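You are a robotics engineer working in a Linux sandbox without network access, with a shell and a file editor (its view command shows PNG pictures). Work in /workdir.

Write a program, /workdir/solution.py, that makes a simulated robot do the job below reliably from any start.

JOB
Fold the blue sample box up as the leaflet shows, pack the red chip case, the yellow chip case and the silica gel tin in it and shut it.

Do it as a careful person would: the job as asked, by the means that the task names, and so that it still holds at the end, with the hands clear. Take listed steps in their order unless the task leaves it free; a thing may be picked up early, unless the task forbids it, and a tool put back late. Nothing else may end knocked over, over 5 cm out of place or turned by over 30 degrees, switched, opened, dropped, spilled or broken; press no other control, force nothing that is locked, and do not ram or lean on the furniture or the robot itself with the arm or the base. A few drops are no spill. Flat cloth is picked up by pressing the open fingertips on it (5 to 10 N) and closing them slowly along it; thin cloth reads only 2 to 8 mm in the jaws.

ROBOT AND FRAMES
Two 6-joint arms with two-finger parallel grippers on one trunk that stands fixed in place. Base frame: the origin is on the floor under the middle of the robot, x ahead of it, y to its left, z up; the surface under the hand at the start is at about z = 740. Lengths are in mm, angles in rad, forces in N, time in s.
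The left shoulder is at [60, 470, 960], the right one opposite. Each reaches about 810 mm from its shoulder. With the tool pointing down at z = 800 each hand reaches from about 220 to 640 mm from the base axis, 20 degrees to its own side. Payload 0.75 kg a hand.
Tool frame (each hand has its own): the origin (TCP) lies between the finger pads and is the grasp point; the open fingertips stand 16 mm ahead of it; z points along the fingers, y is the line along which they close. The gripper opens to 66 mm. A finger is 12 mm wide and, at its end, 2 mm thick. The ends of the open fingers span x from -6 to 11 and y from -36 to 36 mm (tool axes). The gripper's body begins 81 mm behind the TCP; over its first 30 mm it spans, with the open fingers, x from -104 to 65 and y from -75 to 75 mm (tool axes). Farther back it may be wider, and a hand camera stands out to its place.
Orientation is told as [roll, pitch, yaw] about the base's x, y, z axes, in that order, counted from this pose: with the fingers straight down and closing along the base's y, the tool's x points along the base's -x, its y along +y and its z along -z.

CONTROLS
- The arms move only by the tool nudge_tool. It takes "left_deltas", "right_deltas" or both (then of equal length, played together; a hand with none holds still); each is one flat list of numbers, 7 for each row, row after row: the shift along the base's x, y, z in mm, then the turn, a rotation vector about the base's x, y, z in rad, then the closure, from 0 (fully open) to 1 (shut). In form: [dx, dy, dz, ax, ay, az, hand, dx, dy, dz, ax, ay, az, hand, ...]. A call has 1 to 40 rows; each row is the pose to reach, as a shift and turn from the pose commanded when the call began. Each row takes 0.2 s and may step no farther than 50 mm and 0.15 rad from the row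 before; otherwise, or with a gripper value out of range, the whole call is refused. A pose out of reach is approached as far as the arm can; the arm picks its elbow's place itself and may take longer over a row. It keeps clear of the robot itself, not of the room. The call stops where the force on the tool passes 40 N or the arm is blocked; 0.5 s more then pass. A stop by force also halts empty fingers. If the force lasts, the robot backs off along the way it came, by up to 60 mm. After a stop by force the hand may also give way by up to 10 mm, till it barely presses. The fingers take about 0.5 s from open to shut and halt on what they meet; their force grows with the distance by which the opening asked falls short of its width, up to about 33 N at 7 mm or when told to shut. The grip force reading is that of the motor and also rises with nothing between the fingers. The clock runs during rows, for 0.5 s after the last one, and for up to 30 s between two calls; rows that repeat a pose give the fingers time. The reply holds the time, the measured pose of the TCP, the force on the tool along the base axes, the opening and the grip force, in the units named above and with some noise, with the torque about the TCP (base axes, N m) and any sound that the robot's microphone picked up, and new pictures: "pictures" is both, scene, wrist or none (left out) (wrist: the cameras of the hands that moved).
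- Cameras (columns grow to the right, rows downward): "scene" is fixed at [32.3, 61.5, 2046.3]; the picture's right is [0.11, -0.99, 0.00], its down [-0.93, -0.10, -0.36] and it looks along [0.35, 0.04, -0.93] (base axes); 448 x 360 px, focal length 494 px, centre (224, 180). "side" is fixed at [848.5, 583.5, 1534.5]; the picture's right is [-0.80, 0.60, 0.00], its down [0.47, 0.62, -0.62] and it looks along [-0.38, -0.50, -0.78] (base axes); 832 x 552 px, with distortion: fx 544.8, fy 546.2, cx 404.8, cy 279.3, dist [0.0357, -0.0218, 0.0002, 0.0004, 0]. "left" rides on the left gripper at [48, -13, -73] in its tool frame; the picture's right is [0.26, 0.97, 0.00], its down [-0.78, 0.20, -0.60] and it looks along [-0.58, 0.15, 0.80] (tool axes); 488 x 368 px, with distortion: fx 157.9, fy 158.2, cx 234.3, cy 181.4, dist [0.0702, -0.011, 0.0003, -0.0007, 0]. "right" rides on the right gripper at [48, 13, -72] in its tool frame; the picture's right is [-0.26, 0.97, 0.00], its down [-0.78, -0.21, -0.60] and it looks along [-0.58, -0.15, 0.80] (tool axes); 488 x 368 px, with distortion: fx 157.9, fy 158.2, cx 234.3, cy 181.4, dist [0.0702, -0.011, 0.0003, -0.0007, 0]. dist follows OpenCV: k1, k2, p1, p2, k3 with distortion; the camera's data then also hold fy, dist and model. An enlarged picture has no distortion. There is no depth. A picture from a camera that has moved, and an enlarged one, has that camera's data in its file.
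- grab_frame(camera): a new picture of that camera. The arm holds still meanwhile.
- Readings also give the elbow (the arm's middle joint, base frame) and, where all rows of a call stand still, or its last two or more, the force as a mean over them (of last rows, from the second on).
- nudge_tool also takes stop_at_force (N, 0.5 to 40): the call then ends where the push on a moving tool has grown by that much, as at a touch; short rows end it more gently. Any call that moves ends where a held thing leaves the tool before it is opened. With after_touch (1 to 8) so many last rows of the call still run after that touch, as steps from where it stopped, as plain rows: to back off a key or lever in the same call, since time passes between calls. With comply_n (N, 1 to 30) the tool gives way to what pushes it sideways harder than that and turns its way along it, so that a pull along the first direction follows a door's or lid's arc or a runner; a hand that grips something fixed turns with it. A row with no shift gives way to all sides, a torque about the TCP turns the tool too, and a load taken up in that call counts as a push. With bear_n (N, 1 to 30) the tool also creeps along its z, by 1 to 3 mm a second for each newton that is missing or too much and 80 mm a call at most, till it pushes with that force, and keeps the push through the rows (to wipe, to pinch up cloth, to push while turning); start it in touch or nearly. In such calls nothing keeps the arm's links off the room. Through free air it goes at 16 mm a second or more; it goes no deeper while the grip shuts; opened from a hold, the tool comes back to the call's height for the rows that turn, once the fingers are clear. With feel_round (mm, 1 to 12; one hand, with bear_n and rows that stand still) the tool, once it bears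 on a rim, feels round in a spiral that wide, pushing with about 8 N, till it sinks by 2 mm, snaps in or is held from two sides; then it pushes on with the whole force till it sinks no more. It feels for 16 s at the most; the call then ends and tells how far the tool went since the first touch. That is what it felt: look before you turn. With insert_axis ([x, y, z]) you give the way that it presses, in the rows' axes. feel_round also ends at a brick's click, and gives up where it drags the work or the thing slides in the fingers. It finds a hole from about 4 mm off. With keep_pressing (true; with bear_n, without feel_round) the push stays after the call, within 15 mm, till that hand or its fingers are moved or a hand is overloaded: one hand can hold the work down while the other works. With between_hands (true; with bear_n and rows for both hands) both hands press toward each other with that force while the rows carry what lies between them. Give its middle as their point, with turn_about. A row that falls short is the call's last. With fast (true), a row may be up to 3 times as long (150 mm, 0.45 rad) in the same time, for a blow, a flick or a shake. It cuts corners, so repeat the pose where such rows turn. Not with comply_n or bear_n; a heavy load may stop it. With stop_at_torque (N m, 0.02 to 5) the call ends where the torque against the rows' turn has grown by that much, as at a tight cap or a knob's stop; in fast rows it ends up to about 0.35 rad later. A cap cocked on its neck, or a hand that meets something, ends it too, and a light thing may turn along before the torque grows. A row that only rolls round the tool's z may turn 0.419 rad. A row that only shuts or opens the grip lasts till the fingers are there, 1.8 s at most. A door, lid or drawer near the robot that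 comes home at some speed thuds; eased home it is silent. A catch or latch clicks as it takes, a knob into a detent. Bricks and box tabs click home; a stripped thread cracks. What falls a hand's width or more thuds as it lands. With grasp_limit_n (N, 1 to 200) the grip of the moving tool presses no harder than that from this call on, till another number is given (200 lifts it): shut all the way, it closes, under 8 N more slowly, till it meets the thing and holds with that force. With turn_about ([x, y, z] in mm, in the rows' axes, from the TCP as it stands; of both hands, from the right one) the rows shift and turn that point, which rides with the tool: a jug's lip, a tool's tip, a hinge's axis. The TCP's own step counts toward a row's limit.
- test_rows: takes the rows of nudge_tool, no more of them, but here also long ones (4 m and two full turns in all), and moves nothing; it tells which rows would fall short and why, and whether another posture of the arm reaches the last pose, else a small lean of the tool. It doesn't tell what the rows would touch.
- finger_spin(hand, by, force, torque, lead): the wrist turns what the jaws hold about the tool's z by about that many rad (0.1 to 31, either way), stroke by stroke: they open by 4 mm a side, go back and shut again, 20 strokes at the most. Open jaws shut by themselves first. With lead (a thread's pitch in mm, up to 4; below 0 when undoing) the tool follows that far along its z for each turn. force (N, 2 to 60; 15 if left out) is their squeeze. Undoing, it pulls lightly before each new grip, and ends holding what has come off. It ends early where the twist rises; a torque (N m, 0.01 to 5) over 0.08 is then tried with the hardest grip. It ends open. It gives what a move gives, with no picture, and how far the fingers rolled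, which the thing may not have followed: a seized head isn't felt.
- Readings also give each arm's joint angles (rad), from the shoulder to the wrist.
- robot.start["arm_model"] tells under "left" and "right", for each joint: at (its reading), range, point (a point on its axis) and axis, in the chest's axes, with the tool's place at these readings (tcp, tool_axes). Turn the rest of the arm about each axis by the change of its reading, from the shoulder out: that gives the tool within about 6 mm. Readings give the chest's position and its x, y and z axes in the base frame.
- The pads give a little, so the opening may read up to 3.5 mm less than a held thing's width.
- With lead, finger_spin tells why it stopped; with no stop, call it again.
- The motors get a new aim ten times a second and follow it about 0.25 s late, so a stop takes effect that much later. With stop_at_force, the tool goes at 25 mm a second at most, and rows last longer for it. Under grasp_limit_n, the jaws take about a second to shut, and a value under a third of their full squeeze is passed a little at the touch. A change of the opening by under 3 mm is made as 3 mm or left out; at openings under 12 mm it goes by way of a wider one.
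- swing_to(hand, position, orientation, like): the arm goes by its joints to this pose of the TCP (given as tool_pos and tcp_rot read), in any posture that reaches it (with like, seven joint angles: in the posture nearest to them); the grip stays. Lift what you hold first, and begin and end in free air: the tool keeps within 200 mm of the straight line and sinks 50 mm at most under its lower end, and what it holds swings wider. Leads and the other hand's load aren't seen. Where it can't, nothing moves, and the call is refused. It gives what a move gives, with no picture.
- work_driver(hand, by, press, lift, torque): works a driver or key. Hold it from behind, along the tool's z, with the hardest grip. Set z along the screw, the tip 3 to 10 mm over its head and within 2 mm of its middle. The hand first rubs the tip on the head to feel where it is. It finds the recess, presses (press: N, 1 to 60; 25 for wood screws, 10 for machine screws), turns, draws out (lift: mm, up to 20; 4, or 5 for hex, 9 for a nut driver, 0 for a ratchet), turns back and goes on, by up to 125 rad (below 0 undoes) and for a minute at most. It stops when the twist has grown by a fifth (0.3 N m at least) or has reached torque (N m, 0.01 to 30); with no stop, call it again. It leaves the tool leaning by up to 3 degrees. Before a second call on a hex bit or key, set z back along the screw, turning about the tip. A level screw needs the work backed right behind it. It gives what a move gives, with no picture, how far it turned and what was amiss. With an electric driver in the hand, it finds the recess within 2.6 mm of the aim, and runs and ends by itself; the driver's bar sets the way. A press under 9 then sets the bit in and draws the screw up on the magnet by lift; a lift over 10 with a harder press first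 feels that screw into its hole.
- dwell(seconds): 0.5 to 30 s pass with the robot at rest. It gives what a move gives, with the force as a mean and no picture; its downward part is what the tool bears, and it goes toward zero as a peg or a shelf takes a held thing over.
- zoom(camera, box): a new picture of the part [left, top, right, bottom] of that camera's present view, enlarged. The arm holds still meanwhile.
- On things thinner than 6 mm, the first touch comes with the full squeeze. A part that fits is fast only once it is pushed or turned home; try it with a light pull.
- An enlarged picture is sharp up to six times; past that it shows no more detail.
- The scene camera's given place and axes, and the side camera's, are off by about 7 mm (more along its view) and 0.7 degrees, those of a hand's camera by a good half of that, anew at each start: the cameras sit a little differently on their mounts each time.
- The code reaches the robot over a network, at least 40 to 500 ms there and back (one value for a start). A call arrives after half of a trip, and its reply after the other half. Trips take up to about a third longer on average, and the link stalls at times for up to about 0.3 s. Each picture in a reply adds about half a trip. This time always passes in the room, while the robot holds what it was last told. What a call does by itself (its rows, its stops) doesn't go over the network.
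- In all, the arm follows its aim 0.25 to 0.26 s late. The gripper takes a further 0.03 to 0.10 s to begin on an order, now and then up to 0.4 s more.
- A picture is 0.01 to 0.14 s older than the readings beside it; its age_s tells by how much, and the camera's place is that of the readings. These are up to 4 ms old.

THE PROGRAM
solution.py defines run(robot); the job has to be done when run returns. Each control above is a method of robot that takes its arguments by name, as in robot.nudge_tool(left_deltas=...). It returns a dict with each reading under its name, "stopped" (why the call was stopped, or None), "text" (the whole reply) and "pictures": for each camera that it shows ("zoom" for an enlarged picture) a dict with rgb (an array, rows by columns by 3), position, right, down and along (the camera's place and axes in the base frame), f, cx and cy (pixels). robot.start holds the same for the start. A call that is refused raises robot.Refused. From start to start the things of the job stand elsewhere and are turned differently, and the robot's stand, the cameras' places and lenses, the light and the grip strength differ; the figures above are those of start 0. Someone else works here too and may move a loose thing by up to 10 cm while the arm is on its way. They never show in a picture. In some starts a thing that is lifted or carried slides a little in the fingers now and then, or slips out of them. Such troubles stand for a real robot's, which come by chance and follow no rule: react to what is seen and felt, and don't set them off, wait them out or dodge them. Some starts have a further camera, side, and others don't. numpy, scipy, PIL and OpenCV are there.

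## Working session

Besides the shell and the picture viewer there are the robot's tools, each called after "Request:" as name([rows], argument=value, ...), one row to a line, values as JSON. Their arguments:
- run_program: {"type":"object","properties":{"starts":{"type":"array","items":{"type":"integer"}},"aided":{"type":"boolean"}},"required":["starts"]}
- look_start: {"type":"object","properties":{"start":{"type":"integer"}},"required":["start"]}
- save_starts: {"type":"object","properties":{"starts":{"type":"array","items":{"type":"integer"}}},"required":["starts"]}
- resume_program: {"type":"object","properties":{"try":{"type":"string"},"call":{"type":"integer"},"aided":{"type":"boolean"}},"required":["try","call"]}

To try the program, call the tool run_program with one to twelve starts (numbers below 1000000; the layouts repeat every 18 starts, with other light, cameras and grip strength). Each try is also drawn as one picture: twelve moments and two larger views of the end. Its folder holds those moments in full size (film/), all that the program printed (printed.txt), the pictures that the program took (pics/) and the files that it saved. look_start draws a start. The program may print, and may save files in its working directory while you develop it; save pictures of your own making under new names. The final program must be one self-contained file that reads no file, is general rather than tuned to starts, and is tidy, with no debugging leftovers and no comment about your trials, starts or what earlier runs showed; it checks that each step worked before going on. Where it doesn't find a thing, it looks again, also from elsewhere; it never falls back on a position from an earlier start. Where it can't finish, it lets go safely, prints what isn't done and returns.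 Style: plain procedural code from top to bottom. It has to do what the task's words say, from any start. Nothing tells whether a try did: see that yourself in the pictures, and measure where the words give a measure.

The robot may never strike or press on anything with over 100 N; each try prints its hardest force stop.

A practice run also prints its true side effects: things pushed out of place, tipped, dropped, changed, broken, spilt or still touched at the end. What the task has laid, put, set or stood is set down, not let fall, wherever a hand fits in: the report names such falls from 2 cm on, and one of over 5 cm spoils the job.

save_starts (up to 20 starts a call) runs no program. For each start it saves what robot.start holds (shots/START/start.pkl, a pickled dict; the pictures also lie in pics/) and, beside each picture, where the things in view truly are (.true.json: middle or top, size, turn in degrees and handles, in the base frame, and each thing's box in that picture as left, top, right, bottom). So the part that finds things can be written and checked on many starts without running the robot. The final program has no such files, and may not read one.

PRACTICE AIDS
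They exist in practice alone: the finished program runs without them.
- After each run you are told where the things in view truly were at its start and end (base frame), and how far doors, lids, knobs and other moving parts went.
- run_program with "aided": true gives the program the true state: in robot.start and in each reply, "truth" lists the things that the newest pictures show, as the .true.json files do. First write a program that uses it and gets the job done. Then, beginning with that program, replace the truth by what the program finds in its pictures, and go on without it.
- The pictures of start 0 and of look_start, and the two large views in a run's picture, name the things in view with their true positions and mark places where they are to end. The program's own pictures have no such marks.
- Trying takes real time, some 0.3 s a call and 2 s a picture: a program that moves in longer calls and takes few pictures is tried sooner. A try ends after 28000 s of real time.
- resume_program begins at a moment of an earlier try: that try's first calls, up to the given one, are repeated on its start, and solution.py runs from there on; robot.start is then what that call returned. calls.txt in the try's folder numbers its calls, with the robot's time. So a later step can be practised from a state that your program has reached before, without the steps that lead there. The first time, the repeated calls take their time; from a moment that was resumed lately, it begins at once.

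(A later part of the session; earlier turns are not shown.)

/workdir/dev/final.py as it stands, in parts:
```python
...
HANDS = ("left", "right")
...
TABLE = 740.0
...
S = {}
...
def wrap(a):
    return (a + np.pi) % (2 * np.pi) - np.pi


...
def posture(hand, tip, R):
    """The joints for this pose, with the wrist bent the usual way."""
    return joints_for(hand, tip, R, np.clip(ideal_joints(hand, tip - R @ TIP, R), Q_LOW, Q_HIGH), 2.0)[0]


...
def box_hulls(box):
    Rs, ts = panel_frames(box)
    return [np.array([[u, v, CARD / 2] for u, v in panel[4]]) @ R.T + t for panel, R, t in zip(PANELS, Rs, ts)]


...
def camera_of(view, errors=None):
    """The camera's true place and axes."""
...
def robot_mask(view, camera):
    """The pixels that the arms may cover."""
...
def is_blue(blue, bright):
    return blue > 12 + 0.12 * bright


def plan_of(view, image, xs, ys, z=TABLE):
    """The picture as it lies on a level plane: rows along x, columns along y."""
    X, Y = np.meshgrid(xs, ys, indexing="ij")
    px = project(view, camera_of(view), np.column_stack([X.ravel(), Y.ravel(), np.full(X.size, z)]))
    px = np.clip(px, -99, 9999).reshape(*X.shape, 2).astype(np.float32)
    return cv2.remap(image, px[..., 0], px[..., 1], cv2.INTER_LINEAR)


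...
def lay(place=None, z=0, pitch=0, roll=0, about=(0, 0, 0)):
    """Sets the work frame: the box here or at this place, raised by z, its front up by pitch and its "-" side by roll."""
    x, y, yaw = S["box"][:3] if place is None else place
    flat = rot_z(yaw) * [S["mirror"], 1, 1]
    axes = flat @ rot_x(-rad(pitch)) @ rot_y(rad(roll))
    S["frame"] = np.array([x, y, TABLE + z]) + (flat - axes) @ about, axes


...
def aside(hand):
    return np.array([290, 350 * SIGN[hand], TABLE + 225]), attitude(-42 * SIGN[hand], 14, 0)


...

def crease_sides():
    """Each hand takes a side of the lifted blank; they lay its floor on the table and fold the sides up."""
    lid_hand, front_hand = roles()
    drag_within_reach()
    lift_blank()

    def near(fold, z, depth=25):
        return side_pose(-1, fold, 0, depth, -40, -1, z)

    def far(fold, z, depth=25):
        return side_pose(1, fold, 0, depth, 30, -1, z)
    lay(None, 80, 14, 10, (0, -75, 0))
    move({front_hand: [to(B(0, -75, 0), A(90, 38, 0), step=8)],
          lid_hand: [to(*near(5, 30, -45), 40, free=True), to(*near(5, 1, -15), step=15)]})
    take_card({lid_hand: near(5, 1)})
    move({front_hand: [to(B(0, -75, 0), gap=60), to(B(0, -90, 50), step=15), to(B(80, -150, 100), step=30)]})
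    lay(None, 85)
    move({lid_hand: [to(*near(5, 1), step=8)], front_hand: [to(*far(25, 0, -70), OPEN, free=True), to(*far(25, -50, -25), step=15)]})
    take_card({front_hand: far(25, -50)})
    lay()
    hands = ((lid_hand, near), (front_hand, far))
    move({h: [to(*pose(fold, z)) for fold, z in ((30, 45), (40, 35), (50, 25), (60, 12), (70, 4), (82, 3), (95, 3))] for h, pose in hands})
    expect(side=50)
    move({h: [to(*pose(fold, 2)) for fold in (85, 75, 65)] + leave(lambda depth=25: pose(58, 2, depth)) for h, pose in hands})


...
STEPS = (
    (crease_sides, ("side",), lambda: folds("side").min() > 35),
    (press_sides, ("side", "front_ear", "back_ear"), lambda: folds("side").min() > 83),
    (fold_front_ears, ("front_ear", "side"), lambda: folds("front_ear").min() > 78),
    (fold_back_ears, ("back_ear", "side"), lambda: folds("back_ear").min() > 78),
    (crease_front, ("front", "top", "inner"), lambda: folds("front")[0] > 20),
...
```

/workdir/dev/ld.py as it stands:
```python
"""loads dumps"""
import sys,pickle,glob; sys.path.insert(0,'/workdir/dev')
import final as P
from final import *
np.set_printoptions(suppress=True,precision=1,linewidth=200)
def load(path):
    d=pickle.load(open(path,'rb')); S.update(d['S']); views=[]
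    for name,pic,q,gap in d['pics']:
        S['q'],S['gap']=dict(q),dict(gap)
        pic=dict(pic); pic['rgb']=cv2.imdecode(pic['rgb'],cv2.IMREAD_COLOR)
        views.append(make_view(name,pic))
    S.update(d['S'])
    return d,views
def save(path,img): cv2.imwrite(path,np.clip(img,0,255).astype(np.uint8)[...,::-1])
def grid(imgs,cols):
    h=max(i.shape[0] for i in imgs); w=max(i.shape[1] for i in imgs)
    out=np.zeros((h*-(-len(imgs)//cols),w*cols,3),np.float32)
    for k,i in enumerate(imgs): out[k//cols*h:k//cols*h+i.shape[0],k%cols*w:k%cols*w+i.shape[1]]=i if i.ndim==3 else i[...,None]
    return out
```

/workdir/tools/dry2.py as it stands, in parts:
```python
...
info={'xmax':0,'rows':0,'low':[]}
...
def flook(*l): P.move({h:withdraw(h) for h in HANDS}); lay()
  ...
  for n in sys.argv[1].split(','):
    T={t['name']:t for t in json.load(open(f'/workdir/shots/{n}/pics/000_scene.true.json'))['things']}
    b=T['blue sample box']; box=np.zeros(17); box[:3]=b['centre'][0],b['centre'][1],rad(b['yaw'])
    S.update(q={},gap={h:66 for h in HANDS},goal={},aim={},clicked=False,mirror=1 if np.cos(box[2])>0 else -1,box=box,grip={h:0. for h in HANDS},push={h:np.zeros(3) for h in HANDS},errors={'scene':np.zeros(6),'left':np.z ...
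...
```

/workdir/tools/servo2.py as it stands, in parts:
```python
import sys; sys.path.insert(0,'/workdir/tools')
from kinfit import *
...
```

View /workdir/view/a.png

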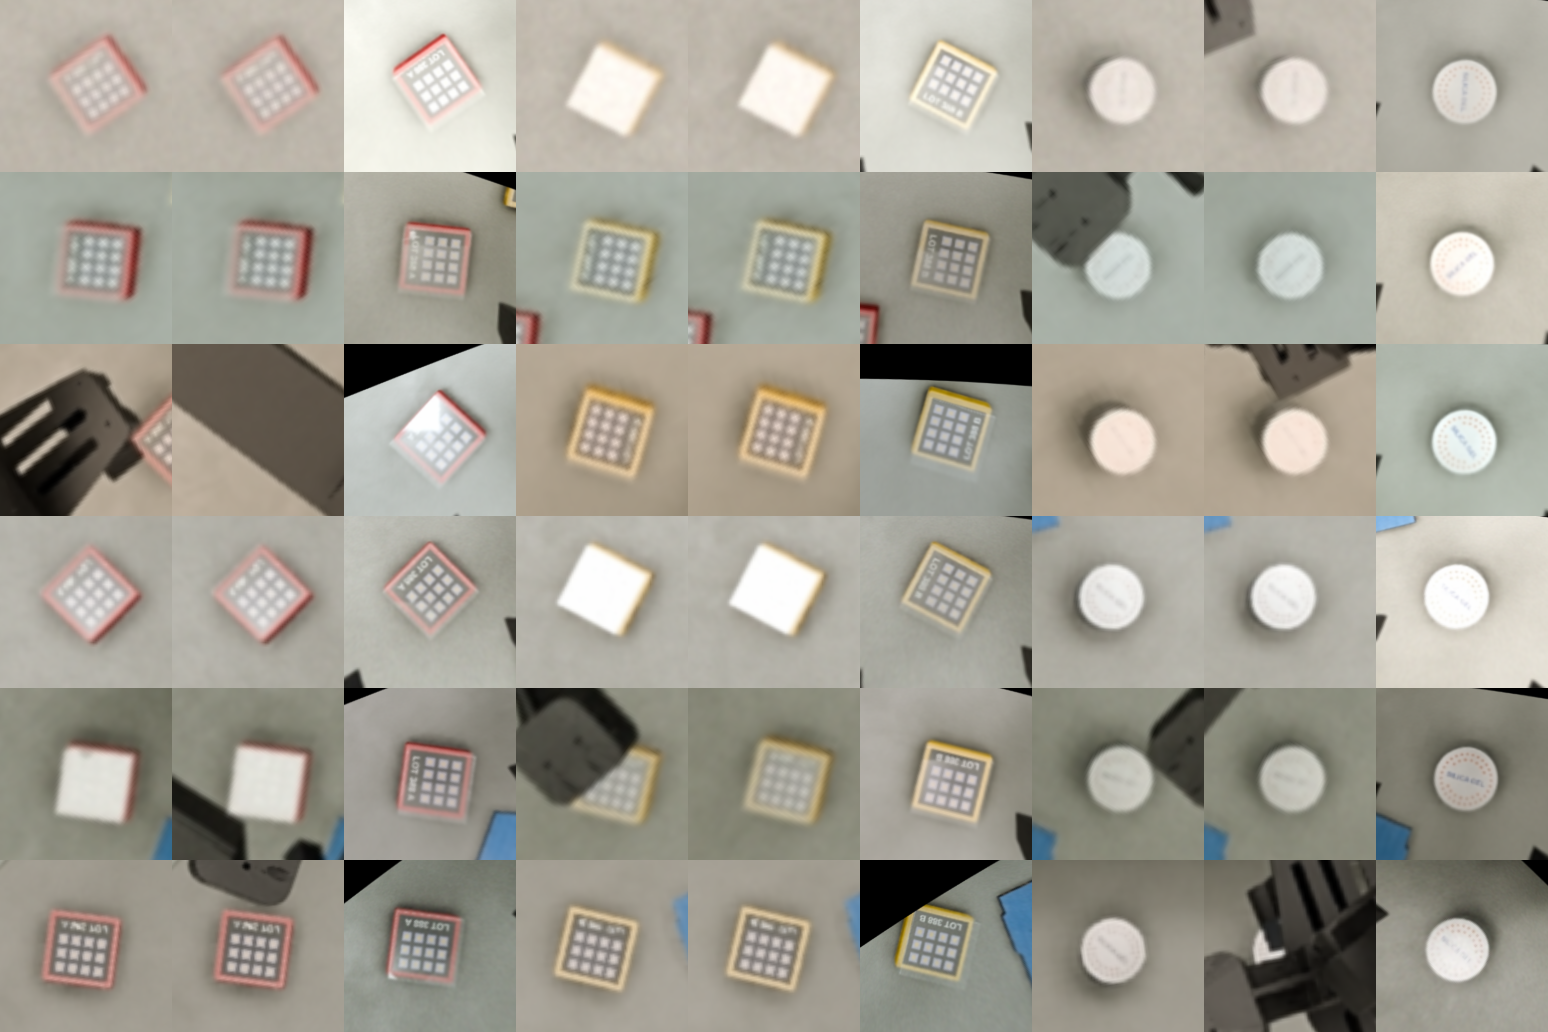

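```bash
cd /workdir && cat > dev/t_spot.py <<'E'
import sys; sys.path.insert(0,'/workdir/dev')
from ld import *
import time
THINGS = {"red chip case": 50, "yellow chip case": 50, "silica gel tin": 45}
def outline(name, yaw, cell):
    """the distance of plan cells from a thing's outline, and the outline's direction"""
    k=int(50/cell); x,y=np.mgrid[-k:k+1,-k:k+1]*cell
    if name.endswith("tin"): return np.hypot(x,y)-22.5, np.arctan2(y,x)
    a,b=np.abs(x*np.cos(yaw)+y*np.sin(yaw)),np.abs(y*np.cos(yaw)-x*np.sin(yaw))
    return np.maximum(a,b)-24.5, yaw+np.pi/2*(b>a)
def spot(view,name,xs,ys,floor=0,EPS=0.02,dbg=False):
    cell=xs[1]-xs[0]; z=TABLE+floor+(17 if name.endswith("tin") else 12)
    plain=~is_blue(view["blue"],view["bright"])&(view["bright"]>60)
    rgb=plan_of(view,view["rgb"]/np.median(view["rgb"][plain],0).astype(np.float32),xs,ys,z)
    seen=cv2.erode(plan_of(view,1-robot_mask(view,camera_of(view)),xs,ys,z),np.ones((3,3),np.uint8))
    dx,dy=np.gradient(np.log(rgb+0.1),cell,axis=(0,1))
    g=((dx+1j*dy)**2).sum(2); m=np.abs(g); g=g/(m+EPS**2)*seen
    R,Gr,Bl=rgb.transpose(2,0,1); br=rgb.mean(2)+0.1
    red,yellow=(R-Gr)/br,(np.minimum(R,Gr)-Bl)/br
    tint={"red":np.clip(red-np.maximum(yellow,0),0,0.2),"yellow":np.clip(yellow-np.maximum(red,0),0,0.2)}
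    best=(-9,)
    def f(a,k): return cv2.filter2D(a.astype(np.float32),-1,(k/np.abs(k).sum()).astype(np.float32),borderType=cv2.BORDER_CONSTANT)
    for yaw in rad(np.arange(0,90,4.5)) if not name.endswith("tin") else [0]:
        d,phi=outline(name,yaw,cell)
        band=np.exp(-(d/1.8)**2); k=band*np.exp(2j*phi)/band.sum()
        shape=cv2.filter2D(g.real.astype(np.float32),-1,k.real.astype(np.float32))+cv2.filter2D(g.imag.astype(np.float32),-1,k.imag.astype(np.float32))
        ring=1.*((d>8)&(d<14)); clutter=f(np.abs(g),ring)
        near=1.*(np.abs(d)<5)
        if name.endswith("tin"):
            colour=np.minimum(f(rgb.min(2),1.*(d<-3))-f(rgb.min(2),ring),0.15)/0.15*0.3-5*f(tint["red"]+tint["yellow"],near)-f(np.abs(g),1.*((d<-4)))*0.3
        else:
            own=name.split()[0]; other="red" if own=="yellow" else "yellow"
            colour=np.clip(f(tint[own]-tint[other],near)/0.015,-1,1)*0.3
        sc=shape-0.5*clutter+colour
        i,j=np.unravel_index(sc.argmax(),sc.shape)
        if sc[i,j]>best[0]: best=(sc[i,j],xs[i],ys[j],yaw,shape[i,j],clutter[i,j],colour[i,j])
    return best
if __name__=='__main__':
  for n in (3,4,7,8,10,11):
    d,V=load(f'/workdir/runs/052_start{n}/look_02_things.pkl')
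    off=S['box'][:2]-d['truth'][:2]
    for k,name in enumerate(THINGS):
        t=d['things'][name]; x,y,_=t['centre']; s=f'{n} {name[:3]}'; t0=time.time()
        side=0 if y>0 else 1
        for v in (V[side],V[4+side],V[2+(y>0)],V[6+k]):
            if v is V[6+k]: xs,ys=np.arange(x-130,x+130,1.5),np.arange(y-130,y+130,1.5)
            else: xs,ys=np.arange(190,800,2.5),np.arange(-640,640,2.5)
            b=spot(v,name,xs,ys)
            e=np.array(b[1:3])-[x,y]-off; dy=(np.degrees(b[3])-t['yaw']+45)%90-45
            s+=f" | {b[0]:.2f}({b[4]:.2f},{b[5]:.2f},{b[6]:.2f}) {e[0]:.0f},{e[1]:.0f},{dy*(k<2):.0f}"
        print(s,f'{time.time()-t0:.1f}s')
E
python3 dev/t_spot.py
```

```text
3 red | 0.84(0.65,0.23,0.30) -0,3,1 | 0.83(0.64,0.21,0.30) -0,3,1 | 0.49(0.19,0.01,0.30) -8,5,-4 | 0.94(0.69,0.11,0.30) -6,-0,1 1.7s
3 yel | 0.85(0.85,0.18,0.09) -0,2,0 | 0.86(0.86,0.22,0.11) -0,2,0 | 0.64(0.35,0.03,0.30) -10,-0,0 | 1.02(0.79,0.14,0.30) -1,1,0 1.7s
3 sil | 0.99(0.91,0.31,0.24) 0,0,0 | 1.03(0.91,0.25,0.24) 0,0,0 | 0.90(0.87,0.39,0.23) -2,0,0 | 0.88(0.87,0.24,0.13) 0,-2,0 0.3s
4 red | 0.79(0.62,0.26,0.30) -7,1,-3 | 0.77(0.61,0.27,0.30) -7,1,-3 | 0.69(0.57,0.37,0.30) -2,-2,-3 | 0.91(0.75,0.29,0.30) -3,1,-3 1.6s
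4 yel | 0.89(0.73,0.28,0.30) -2,-1,-2 | 0.89(0.75,0.30,0.30) -2,-1,-2 | 0.66(0.49,0.26,0.30) -2,-1,-2 | 0.99(0.81,0.24,0.30) -3,-1,-2 1.6s
4 sil | 0.69(0.56,0.16,0.21) -1,-1,-0 | 0.90(0.90,0.38,0.20) -1,-1,-0 | 0.93(0.92,0.41,0.22) -3,-1,-0 | 0.88(0.88,0.27,0.13) -3,-2,-0 0.2s
7 red | 0.75(0.61,0.32,0.30) -0,61,-2 | 0.37(0.45,0.17,0.00) 162,451,-24 | 0.86(0.71,0.31,0.30) -0,58,-2 | 0.93(0.74,0.21,0.30) -0,1,2 1.6s
7 yel | 0.92(0.80,0.36,0.30) -1,2,-2 | 0.92(0.80,0.36,0.30) -1,2,-2 | 0.47(0.20,0.06,0.30) -388,184,43 | 0.92(0.75,0.27,0.30) -5,-0,-2 1.6s
7 sil | 0.95(0.92,0.42,0.24) 1,0,-0 | 0.76(0.63,0.23,0.25) 1,0,-0 | 0.80(0.72,0.23,0.20) -4,-2,-0 | 0.80(0.89,0.32,0.07) -0,-2,-0 0.2s
8 red | 0.88(0.76,0.36,0.30) -3,3,0 | 0.88(0.77,0.38,0.30) -3,3,0 | 0.82(0.64,0.24,0.30) -6,0,0 | 0.99(0.83,0.26,0.30) -2,2,0 1.6s
8 yel | 1.00(0.85,0.30,0.30) -5,2,0 | 1.01(0.86,0.30,0.30) -5,2,0 | 0.49(0.24,0.09,0.30) -337,295,-45 | 0.99(0.83,0.28,0.30) -2,2,0 1.6s
8 sil | 0.85(0.88,0.49,0.21) 1,-1,0 | 0.86(0.91,0.52,0.22) 1,-4,0 | 0.93(0.87,0.36,0.24) 1,-1,0 | 0.93(0.86,0.26,0.21) 1,-2,0 0.2s
10 red | 0.95(0.87,0.44,0.30) 3,1,-1 | 0.98(0.86,0.34,0.30) 3,1,-1 | 0.81(0.72,0.42,0.30) 3,1,-1 | 0.94(0.82,0.37,0.30) 3,1,-1 1.6s
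10 yel | 0.59(0.34,0.11,0.30) 5,5,0 | 0.96(0.77,0.22,0.30) 5,2,-4 | 0.78(0.66,0.36,0.30) 2,2,0 | 0.99(0.85,0.33,0.30) 3,-0,0 1.6s
10 sil | 0.73(0.73,0.37,0.19) -0,-2,0 | 0.80(0.76,0.31,0.20) -0,-2,0 | 0.87(0.95,0.52,0.18) -3,0,0 | 0.69(0.88,0.41,0.02) -1,-0,0 0.2s
11 red | 0.81(0.71,0.39,0.30) -1,3,-2 | 0.70(0.54,0.29,0.30) -1,5,-2 | 0.44(0.20,0.11,0.30) 394,-160,-42 | 0.90(0.80,0.39,0.30) -2,3,-2 1.6s
11 yel | 0.89(0.77,0.35,0.30) -2,2,-0 | 0.89(0.78,0.37,0.30) -2,2,-0 | 0.57(0.34,0.14,0.30) -12,15,-5 | 0.87(0.69,0.24,0.30) -5,-1,-0 1.6s
11 sil | 0.77(0.87,0.49,0.14) 0,4,0 | 0.41(0.33,0.21,0.19) 348,491,0 | 0.81(0.93,0.50,0.14) 0,1,0 | 0.73(0.83,0.45,0.13) -0,2,0 0.2s
```

```bash
cd /workdir && python3 - <<'E'
import sys; sys.path.insert(0,'/workdir/dev')
from ld import *
out=[]
xs,ys=np.arange(150,850,4.),np.arange(-680,680,4.)
for n in (3,4,7,8,10,11):
    d,V=load(f'/workdir/runs/052_start{n}/look_02_things.pkl')
    plain=np.zeros((len(xs),len(ys)),bool); pic=np.zeros((len(xs),len(ys),3),np.float32)
    for v in V[:6]:
        cam=camera_of(v)
        rgb=plan_of(v,v['rgb'],xs,ys)
        seen=cv2.erode(plan_of(v,1-robot_mask(v,cam),xs,ys),np.ones((3,3),np.uint8))>0
        X,Y=np.meshgrid(xs,ys,indexing='ij')
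        seen&=np.hypot(X-cam[0][0],Y-cam[0][1])<1.0*(cam[0][2]-TABLE)
        g=np.linalg.norm(np.gradient(cv2.GaussianBlur(np.log(rgb+10),(0,0),1),4.,axis=(0,1)),axis=0).max(2)
        plain|=seen&(g<0.0045)&(rgb.mean(2)>40)
        if v['name']=='scene': pic=np.maximum(pic,rgb)
    shape=np.zeros(plain.shape,np.uint8)
    for h in box_hulls(S['box']): cv2.fillPoly(shape,[np.round((h[:,1::-1]-[ys[0],xs[0]])/4).astype(np.int32)],1)
    plain=cv2.erode((plain|(cv2.dilate(shape,np.ones((9,9),np.uint8))>0)).astype(np.uint8),np.ones((5,5),np.uint8))
    lab=cv2.connectedComponents(plain,connectivity=4)[1]
    k=lab[int((S['box'][0]-xs[0])/4),int((S['box'][1]-ys[0])/4)]
    pic[lab==k]*=[0.6,1,0.6]; pic[plain==0]*=[1,0.7,0.7]
    out.append(cv2.resize(pic[::-1,::-1],None,fx=2,fy=2))
save('/workdir/view/a.png',grid(out,2))
E
```

```text
(no output)
```

View /workdir/view/a.png

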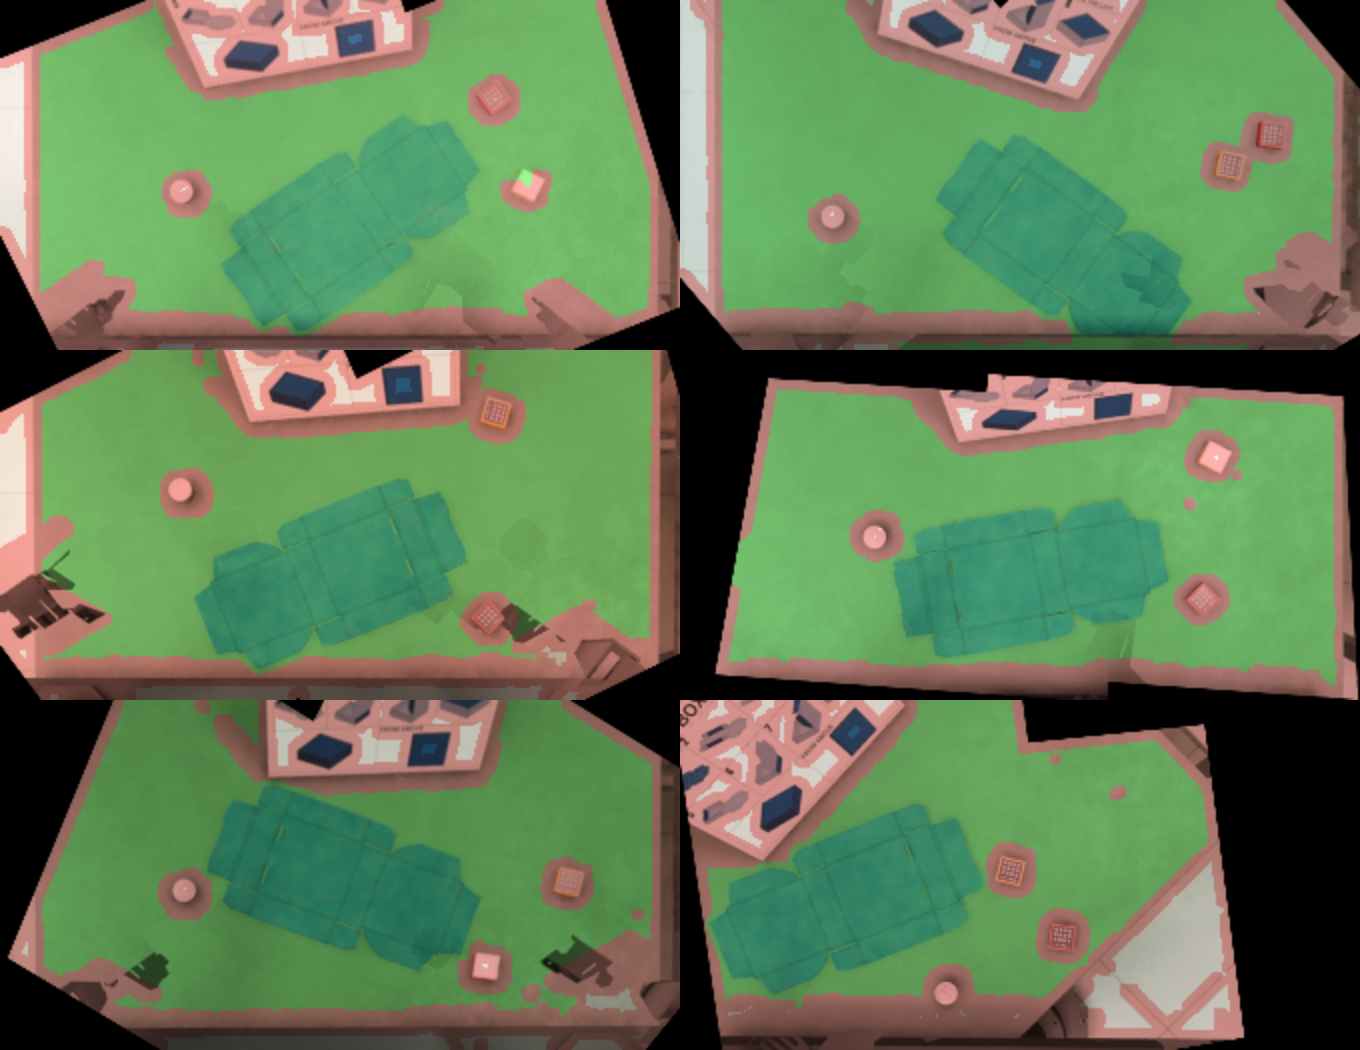

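```bash
cd /workdir && cat > /tmp/busy.py <<'E'
import sys; sys.argv=['x','0']; sys.path.insert(0,'/workdir/tools')
import dry2, json
from dry2 import *
from final import *
ims=[]
for n in (0,7,17,10,4,11):
    T={t['name']:t for t in json.load(open(f'/workdir/shots/{n}/pics/000_scene.true.json'))['things']}
    b=T['blue sample box']; box=np.zeros(17); box[:3]=b['centre'][0],b['centre'][1],rad(b['yaw'])
    S.update(q={},gap={h:66 for h in HANDS},goal={},aim={},clicked=False,mirror=1 if np.cos(box[2])>0 else -1,box=box,grip={h:0. for h in HANDS},push={h:np.zeros(3) for h in HANDS},errors={'scene':np.zeros(6),'left':np.zeros(23),'right':np.zeros(23)})
    for h in HANDS: S['q'][h]=posture(h,*aside(h))
    im=np.full((400,650,3),255,np.uint8); info['low']=[]
    px=lambda p:np.round(np.column_stack([(650-p[:,1])/2,(850-p[:,0])/2])).astype(np.int32)
    lay()
    for step,loose,done in STEPS:
        old=S['box'].copy()
        import io,contextlib
        with contextlib.redirect_stdout(io.StringIO()): step(); dry2.flook()
        for t in np.linspace(0,1,12):
            bx=old.copy(); bx[:2]+=t*(S['box'][:2]-old[:2]); bx[2]+=t*wrap(S['box'][2]-old[2])
            for h in box_hulls(bx):
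                if h[:,2].min()<TABLE+25: cv2.fillPoly(im,[px(h)],(255,200,150) if step.__name__!='crease_sides' else (150,255,200))
    for p in px(np.array(info['low'])): cv2.circle(im,tuple(map(int,p)),1,(0,0,200),-1)
    for v in range(-600,601,100): cv2.line(im,((650-v)//2,0),((650-v)//2,400),(180,180,180)); cv2.putText(im,str(v),((650-v)//2,395),0,0.35,(0,0,0))
    for v in range(100,801,100): cv2.line(im,(0,(850-v)//2),(650,(850-v)//2),(180,180,180)); cv2.putText(im,str(v),(0,(850-v)//2),0,0.35,(0,0,0))
    cv2.putText(im,str(n),(40,20),0,0.6,(0,0,0)); ims.append(im)
cv2.imwrite('/workdir/view/a.png',np.vstack([np.hstack(ims[i:i+2]) for i in (0,2,4)]))
E
python3 /tmp/busy.py
```

```text
(no output)
```

View /workdir/view/a.png

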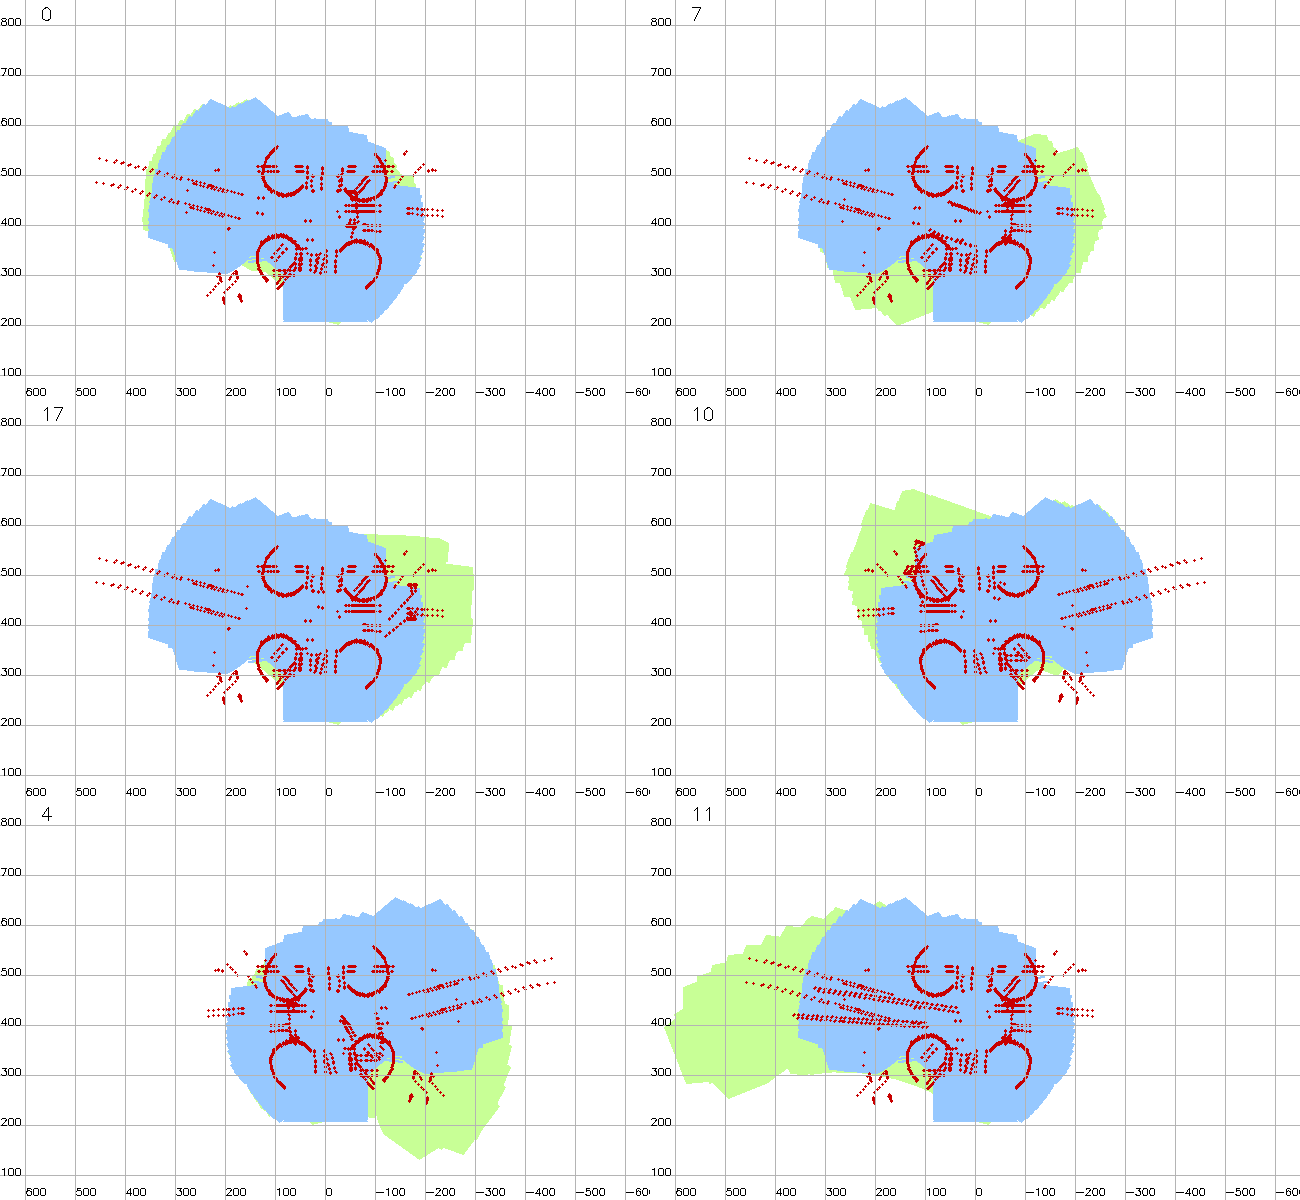

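```bash
cd /workdir
ls runs/04[7-9]*/look* runs/05[01]*/look* && python3 - <<'E'
import sys; sys.path.insert(0,'/workdir/dev')
from ld import *
ims=[]
for f in ('047_start0/look_04*','050_start0/look_08*','050_start0/look_15*','051_start0/look_15*'):
    d,V=load(glob.glob('/workdir/runs/'+f)[0]); print(f,[v['name'] for v in V],np.degrees(d['truth'][3:]).round())
    for v in V[:3]: ims.append(v['rgb'])
save('/workdir/view/a.png',grid(ims,3))
E
```

```text
runs/047_start0/look_01_survey.pkl
runs/047_start0/look_02_crease_sides.pkl
runs/047_start0/look_03_press_sides.pkl
runs/047_start0/look_04_press_sides.pkl
runs/047_start0/look_05_fold_front_ears.pkl
runs/047_start0/look_06_fold_front_ears.pkl
runs/047_start0/look_07_fold_front_ears.pkl
runs/047_start0/look_08_fold_front_ears.pkl
runs/047_start0/look_09_fold_front_ears.pkl
runs/049_start0/look_03_press_sides.pkl
runs/049_start0/look_04_fold_front_ears.pkl
runs/049_start0/look_05_fold_front_ears.pkl
runs/050_start0/look_04_fold_front_ears.pkl
runs/050_start0/look_05_fold_front_ears.pkl
runs/050_start0/look_06_fold_back_ears.pkl
runs/050_start0/look_07_crease_front.pkl
runs/050_start0/look_08_roll_front.pkl
runs/050_start0/look_09_crease_back.pkl
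runs/050_start0/look_10_crease_flap.pkl
runs/050_start0/look_11_crease_wings.pkl
runs/050_start0/look_12_crease_wings.pkl
runs/050_start0/look_13_press_wings.pkl
runs/050_start0/look_14_shut_lid.pkl
runs/050_start0/look_15_shut_lid.pkl
runs/051_start0/look_14_shut_lid.pkl
runs/051_start0/look_15_shut_lid.pkl
047_start0/look_04* ['right', 'left', 'scene'] [ 0. -0.  0. -0.  0.  0. 84. -7. -7.  0. 82. -5. -5.  0.]
050_start0/look_08* ['right', 'left', 'scene'] [ 90.  79. 100.  -0.  -0.   0.  90.  90.  87.   0.  90.  90.  86.   0.]
050_start0/look_15* ['right', 'left', 'scene'] [90. 80. 99. 50. 40. 69. 91. 90. 88. 92. 91. 90. 90. 92.]
051_start0/look_15* ['right', 'left', 'scene'] [ 90.  80. 100.  88.  94.  86.  91.  90.  90.  92.  91.  90.  90.  92.]
```

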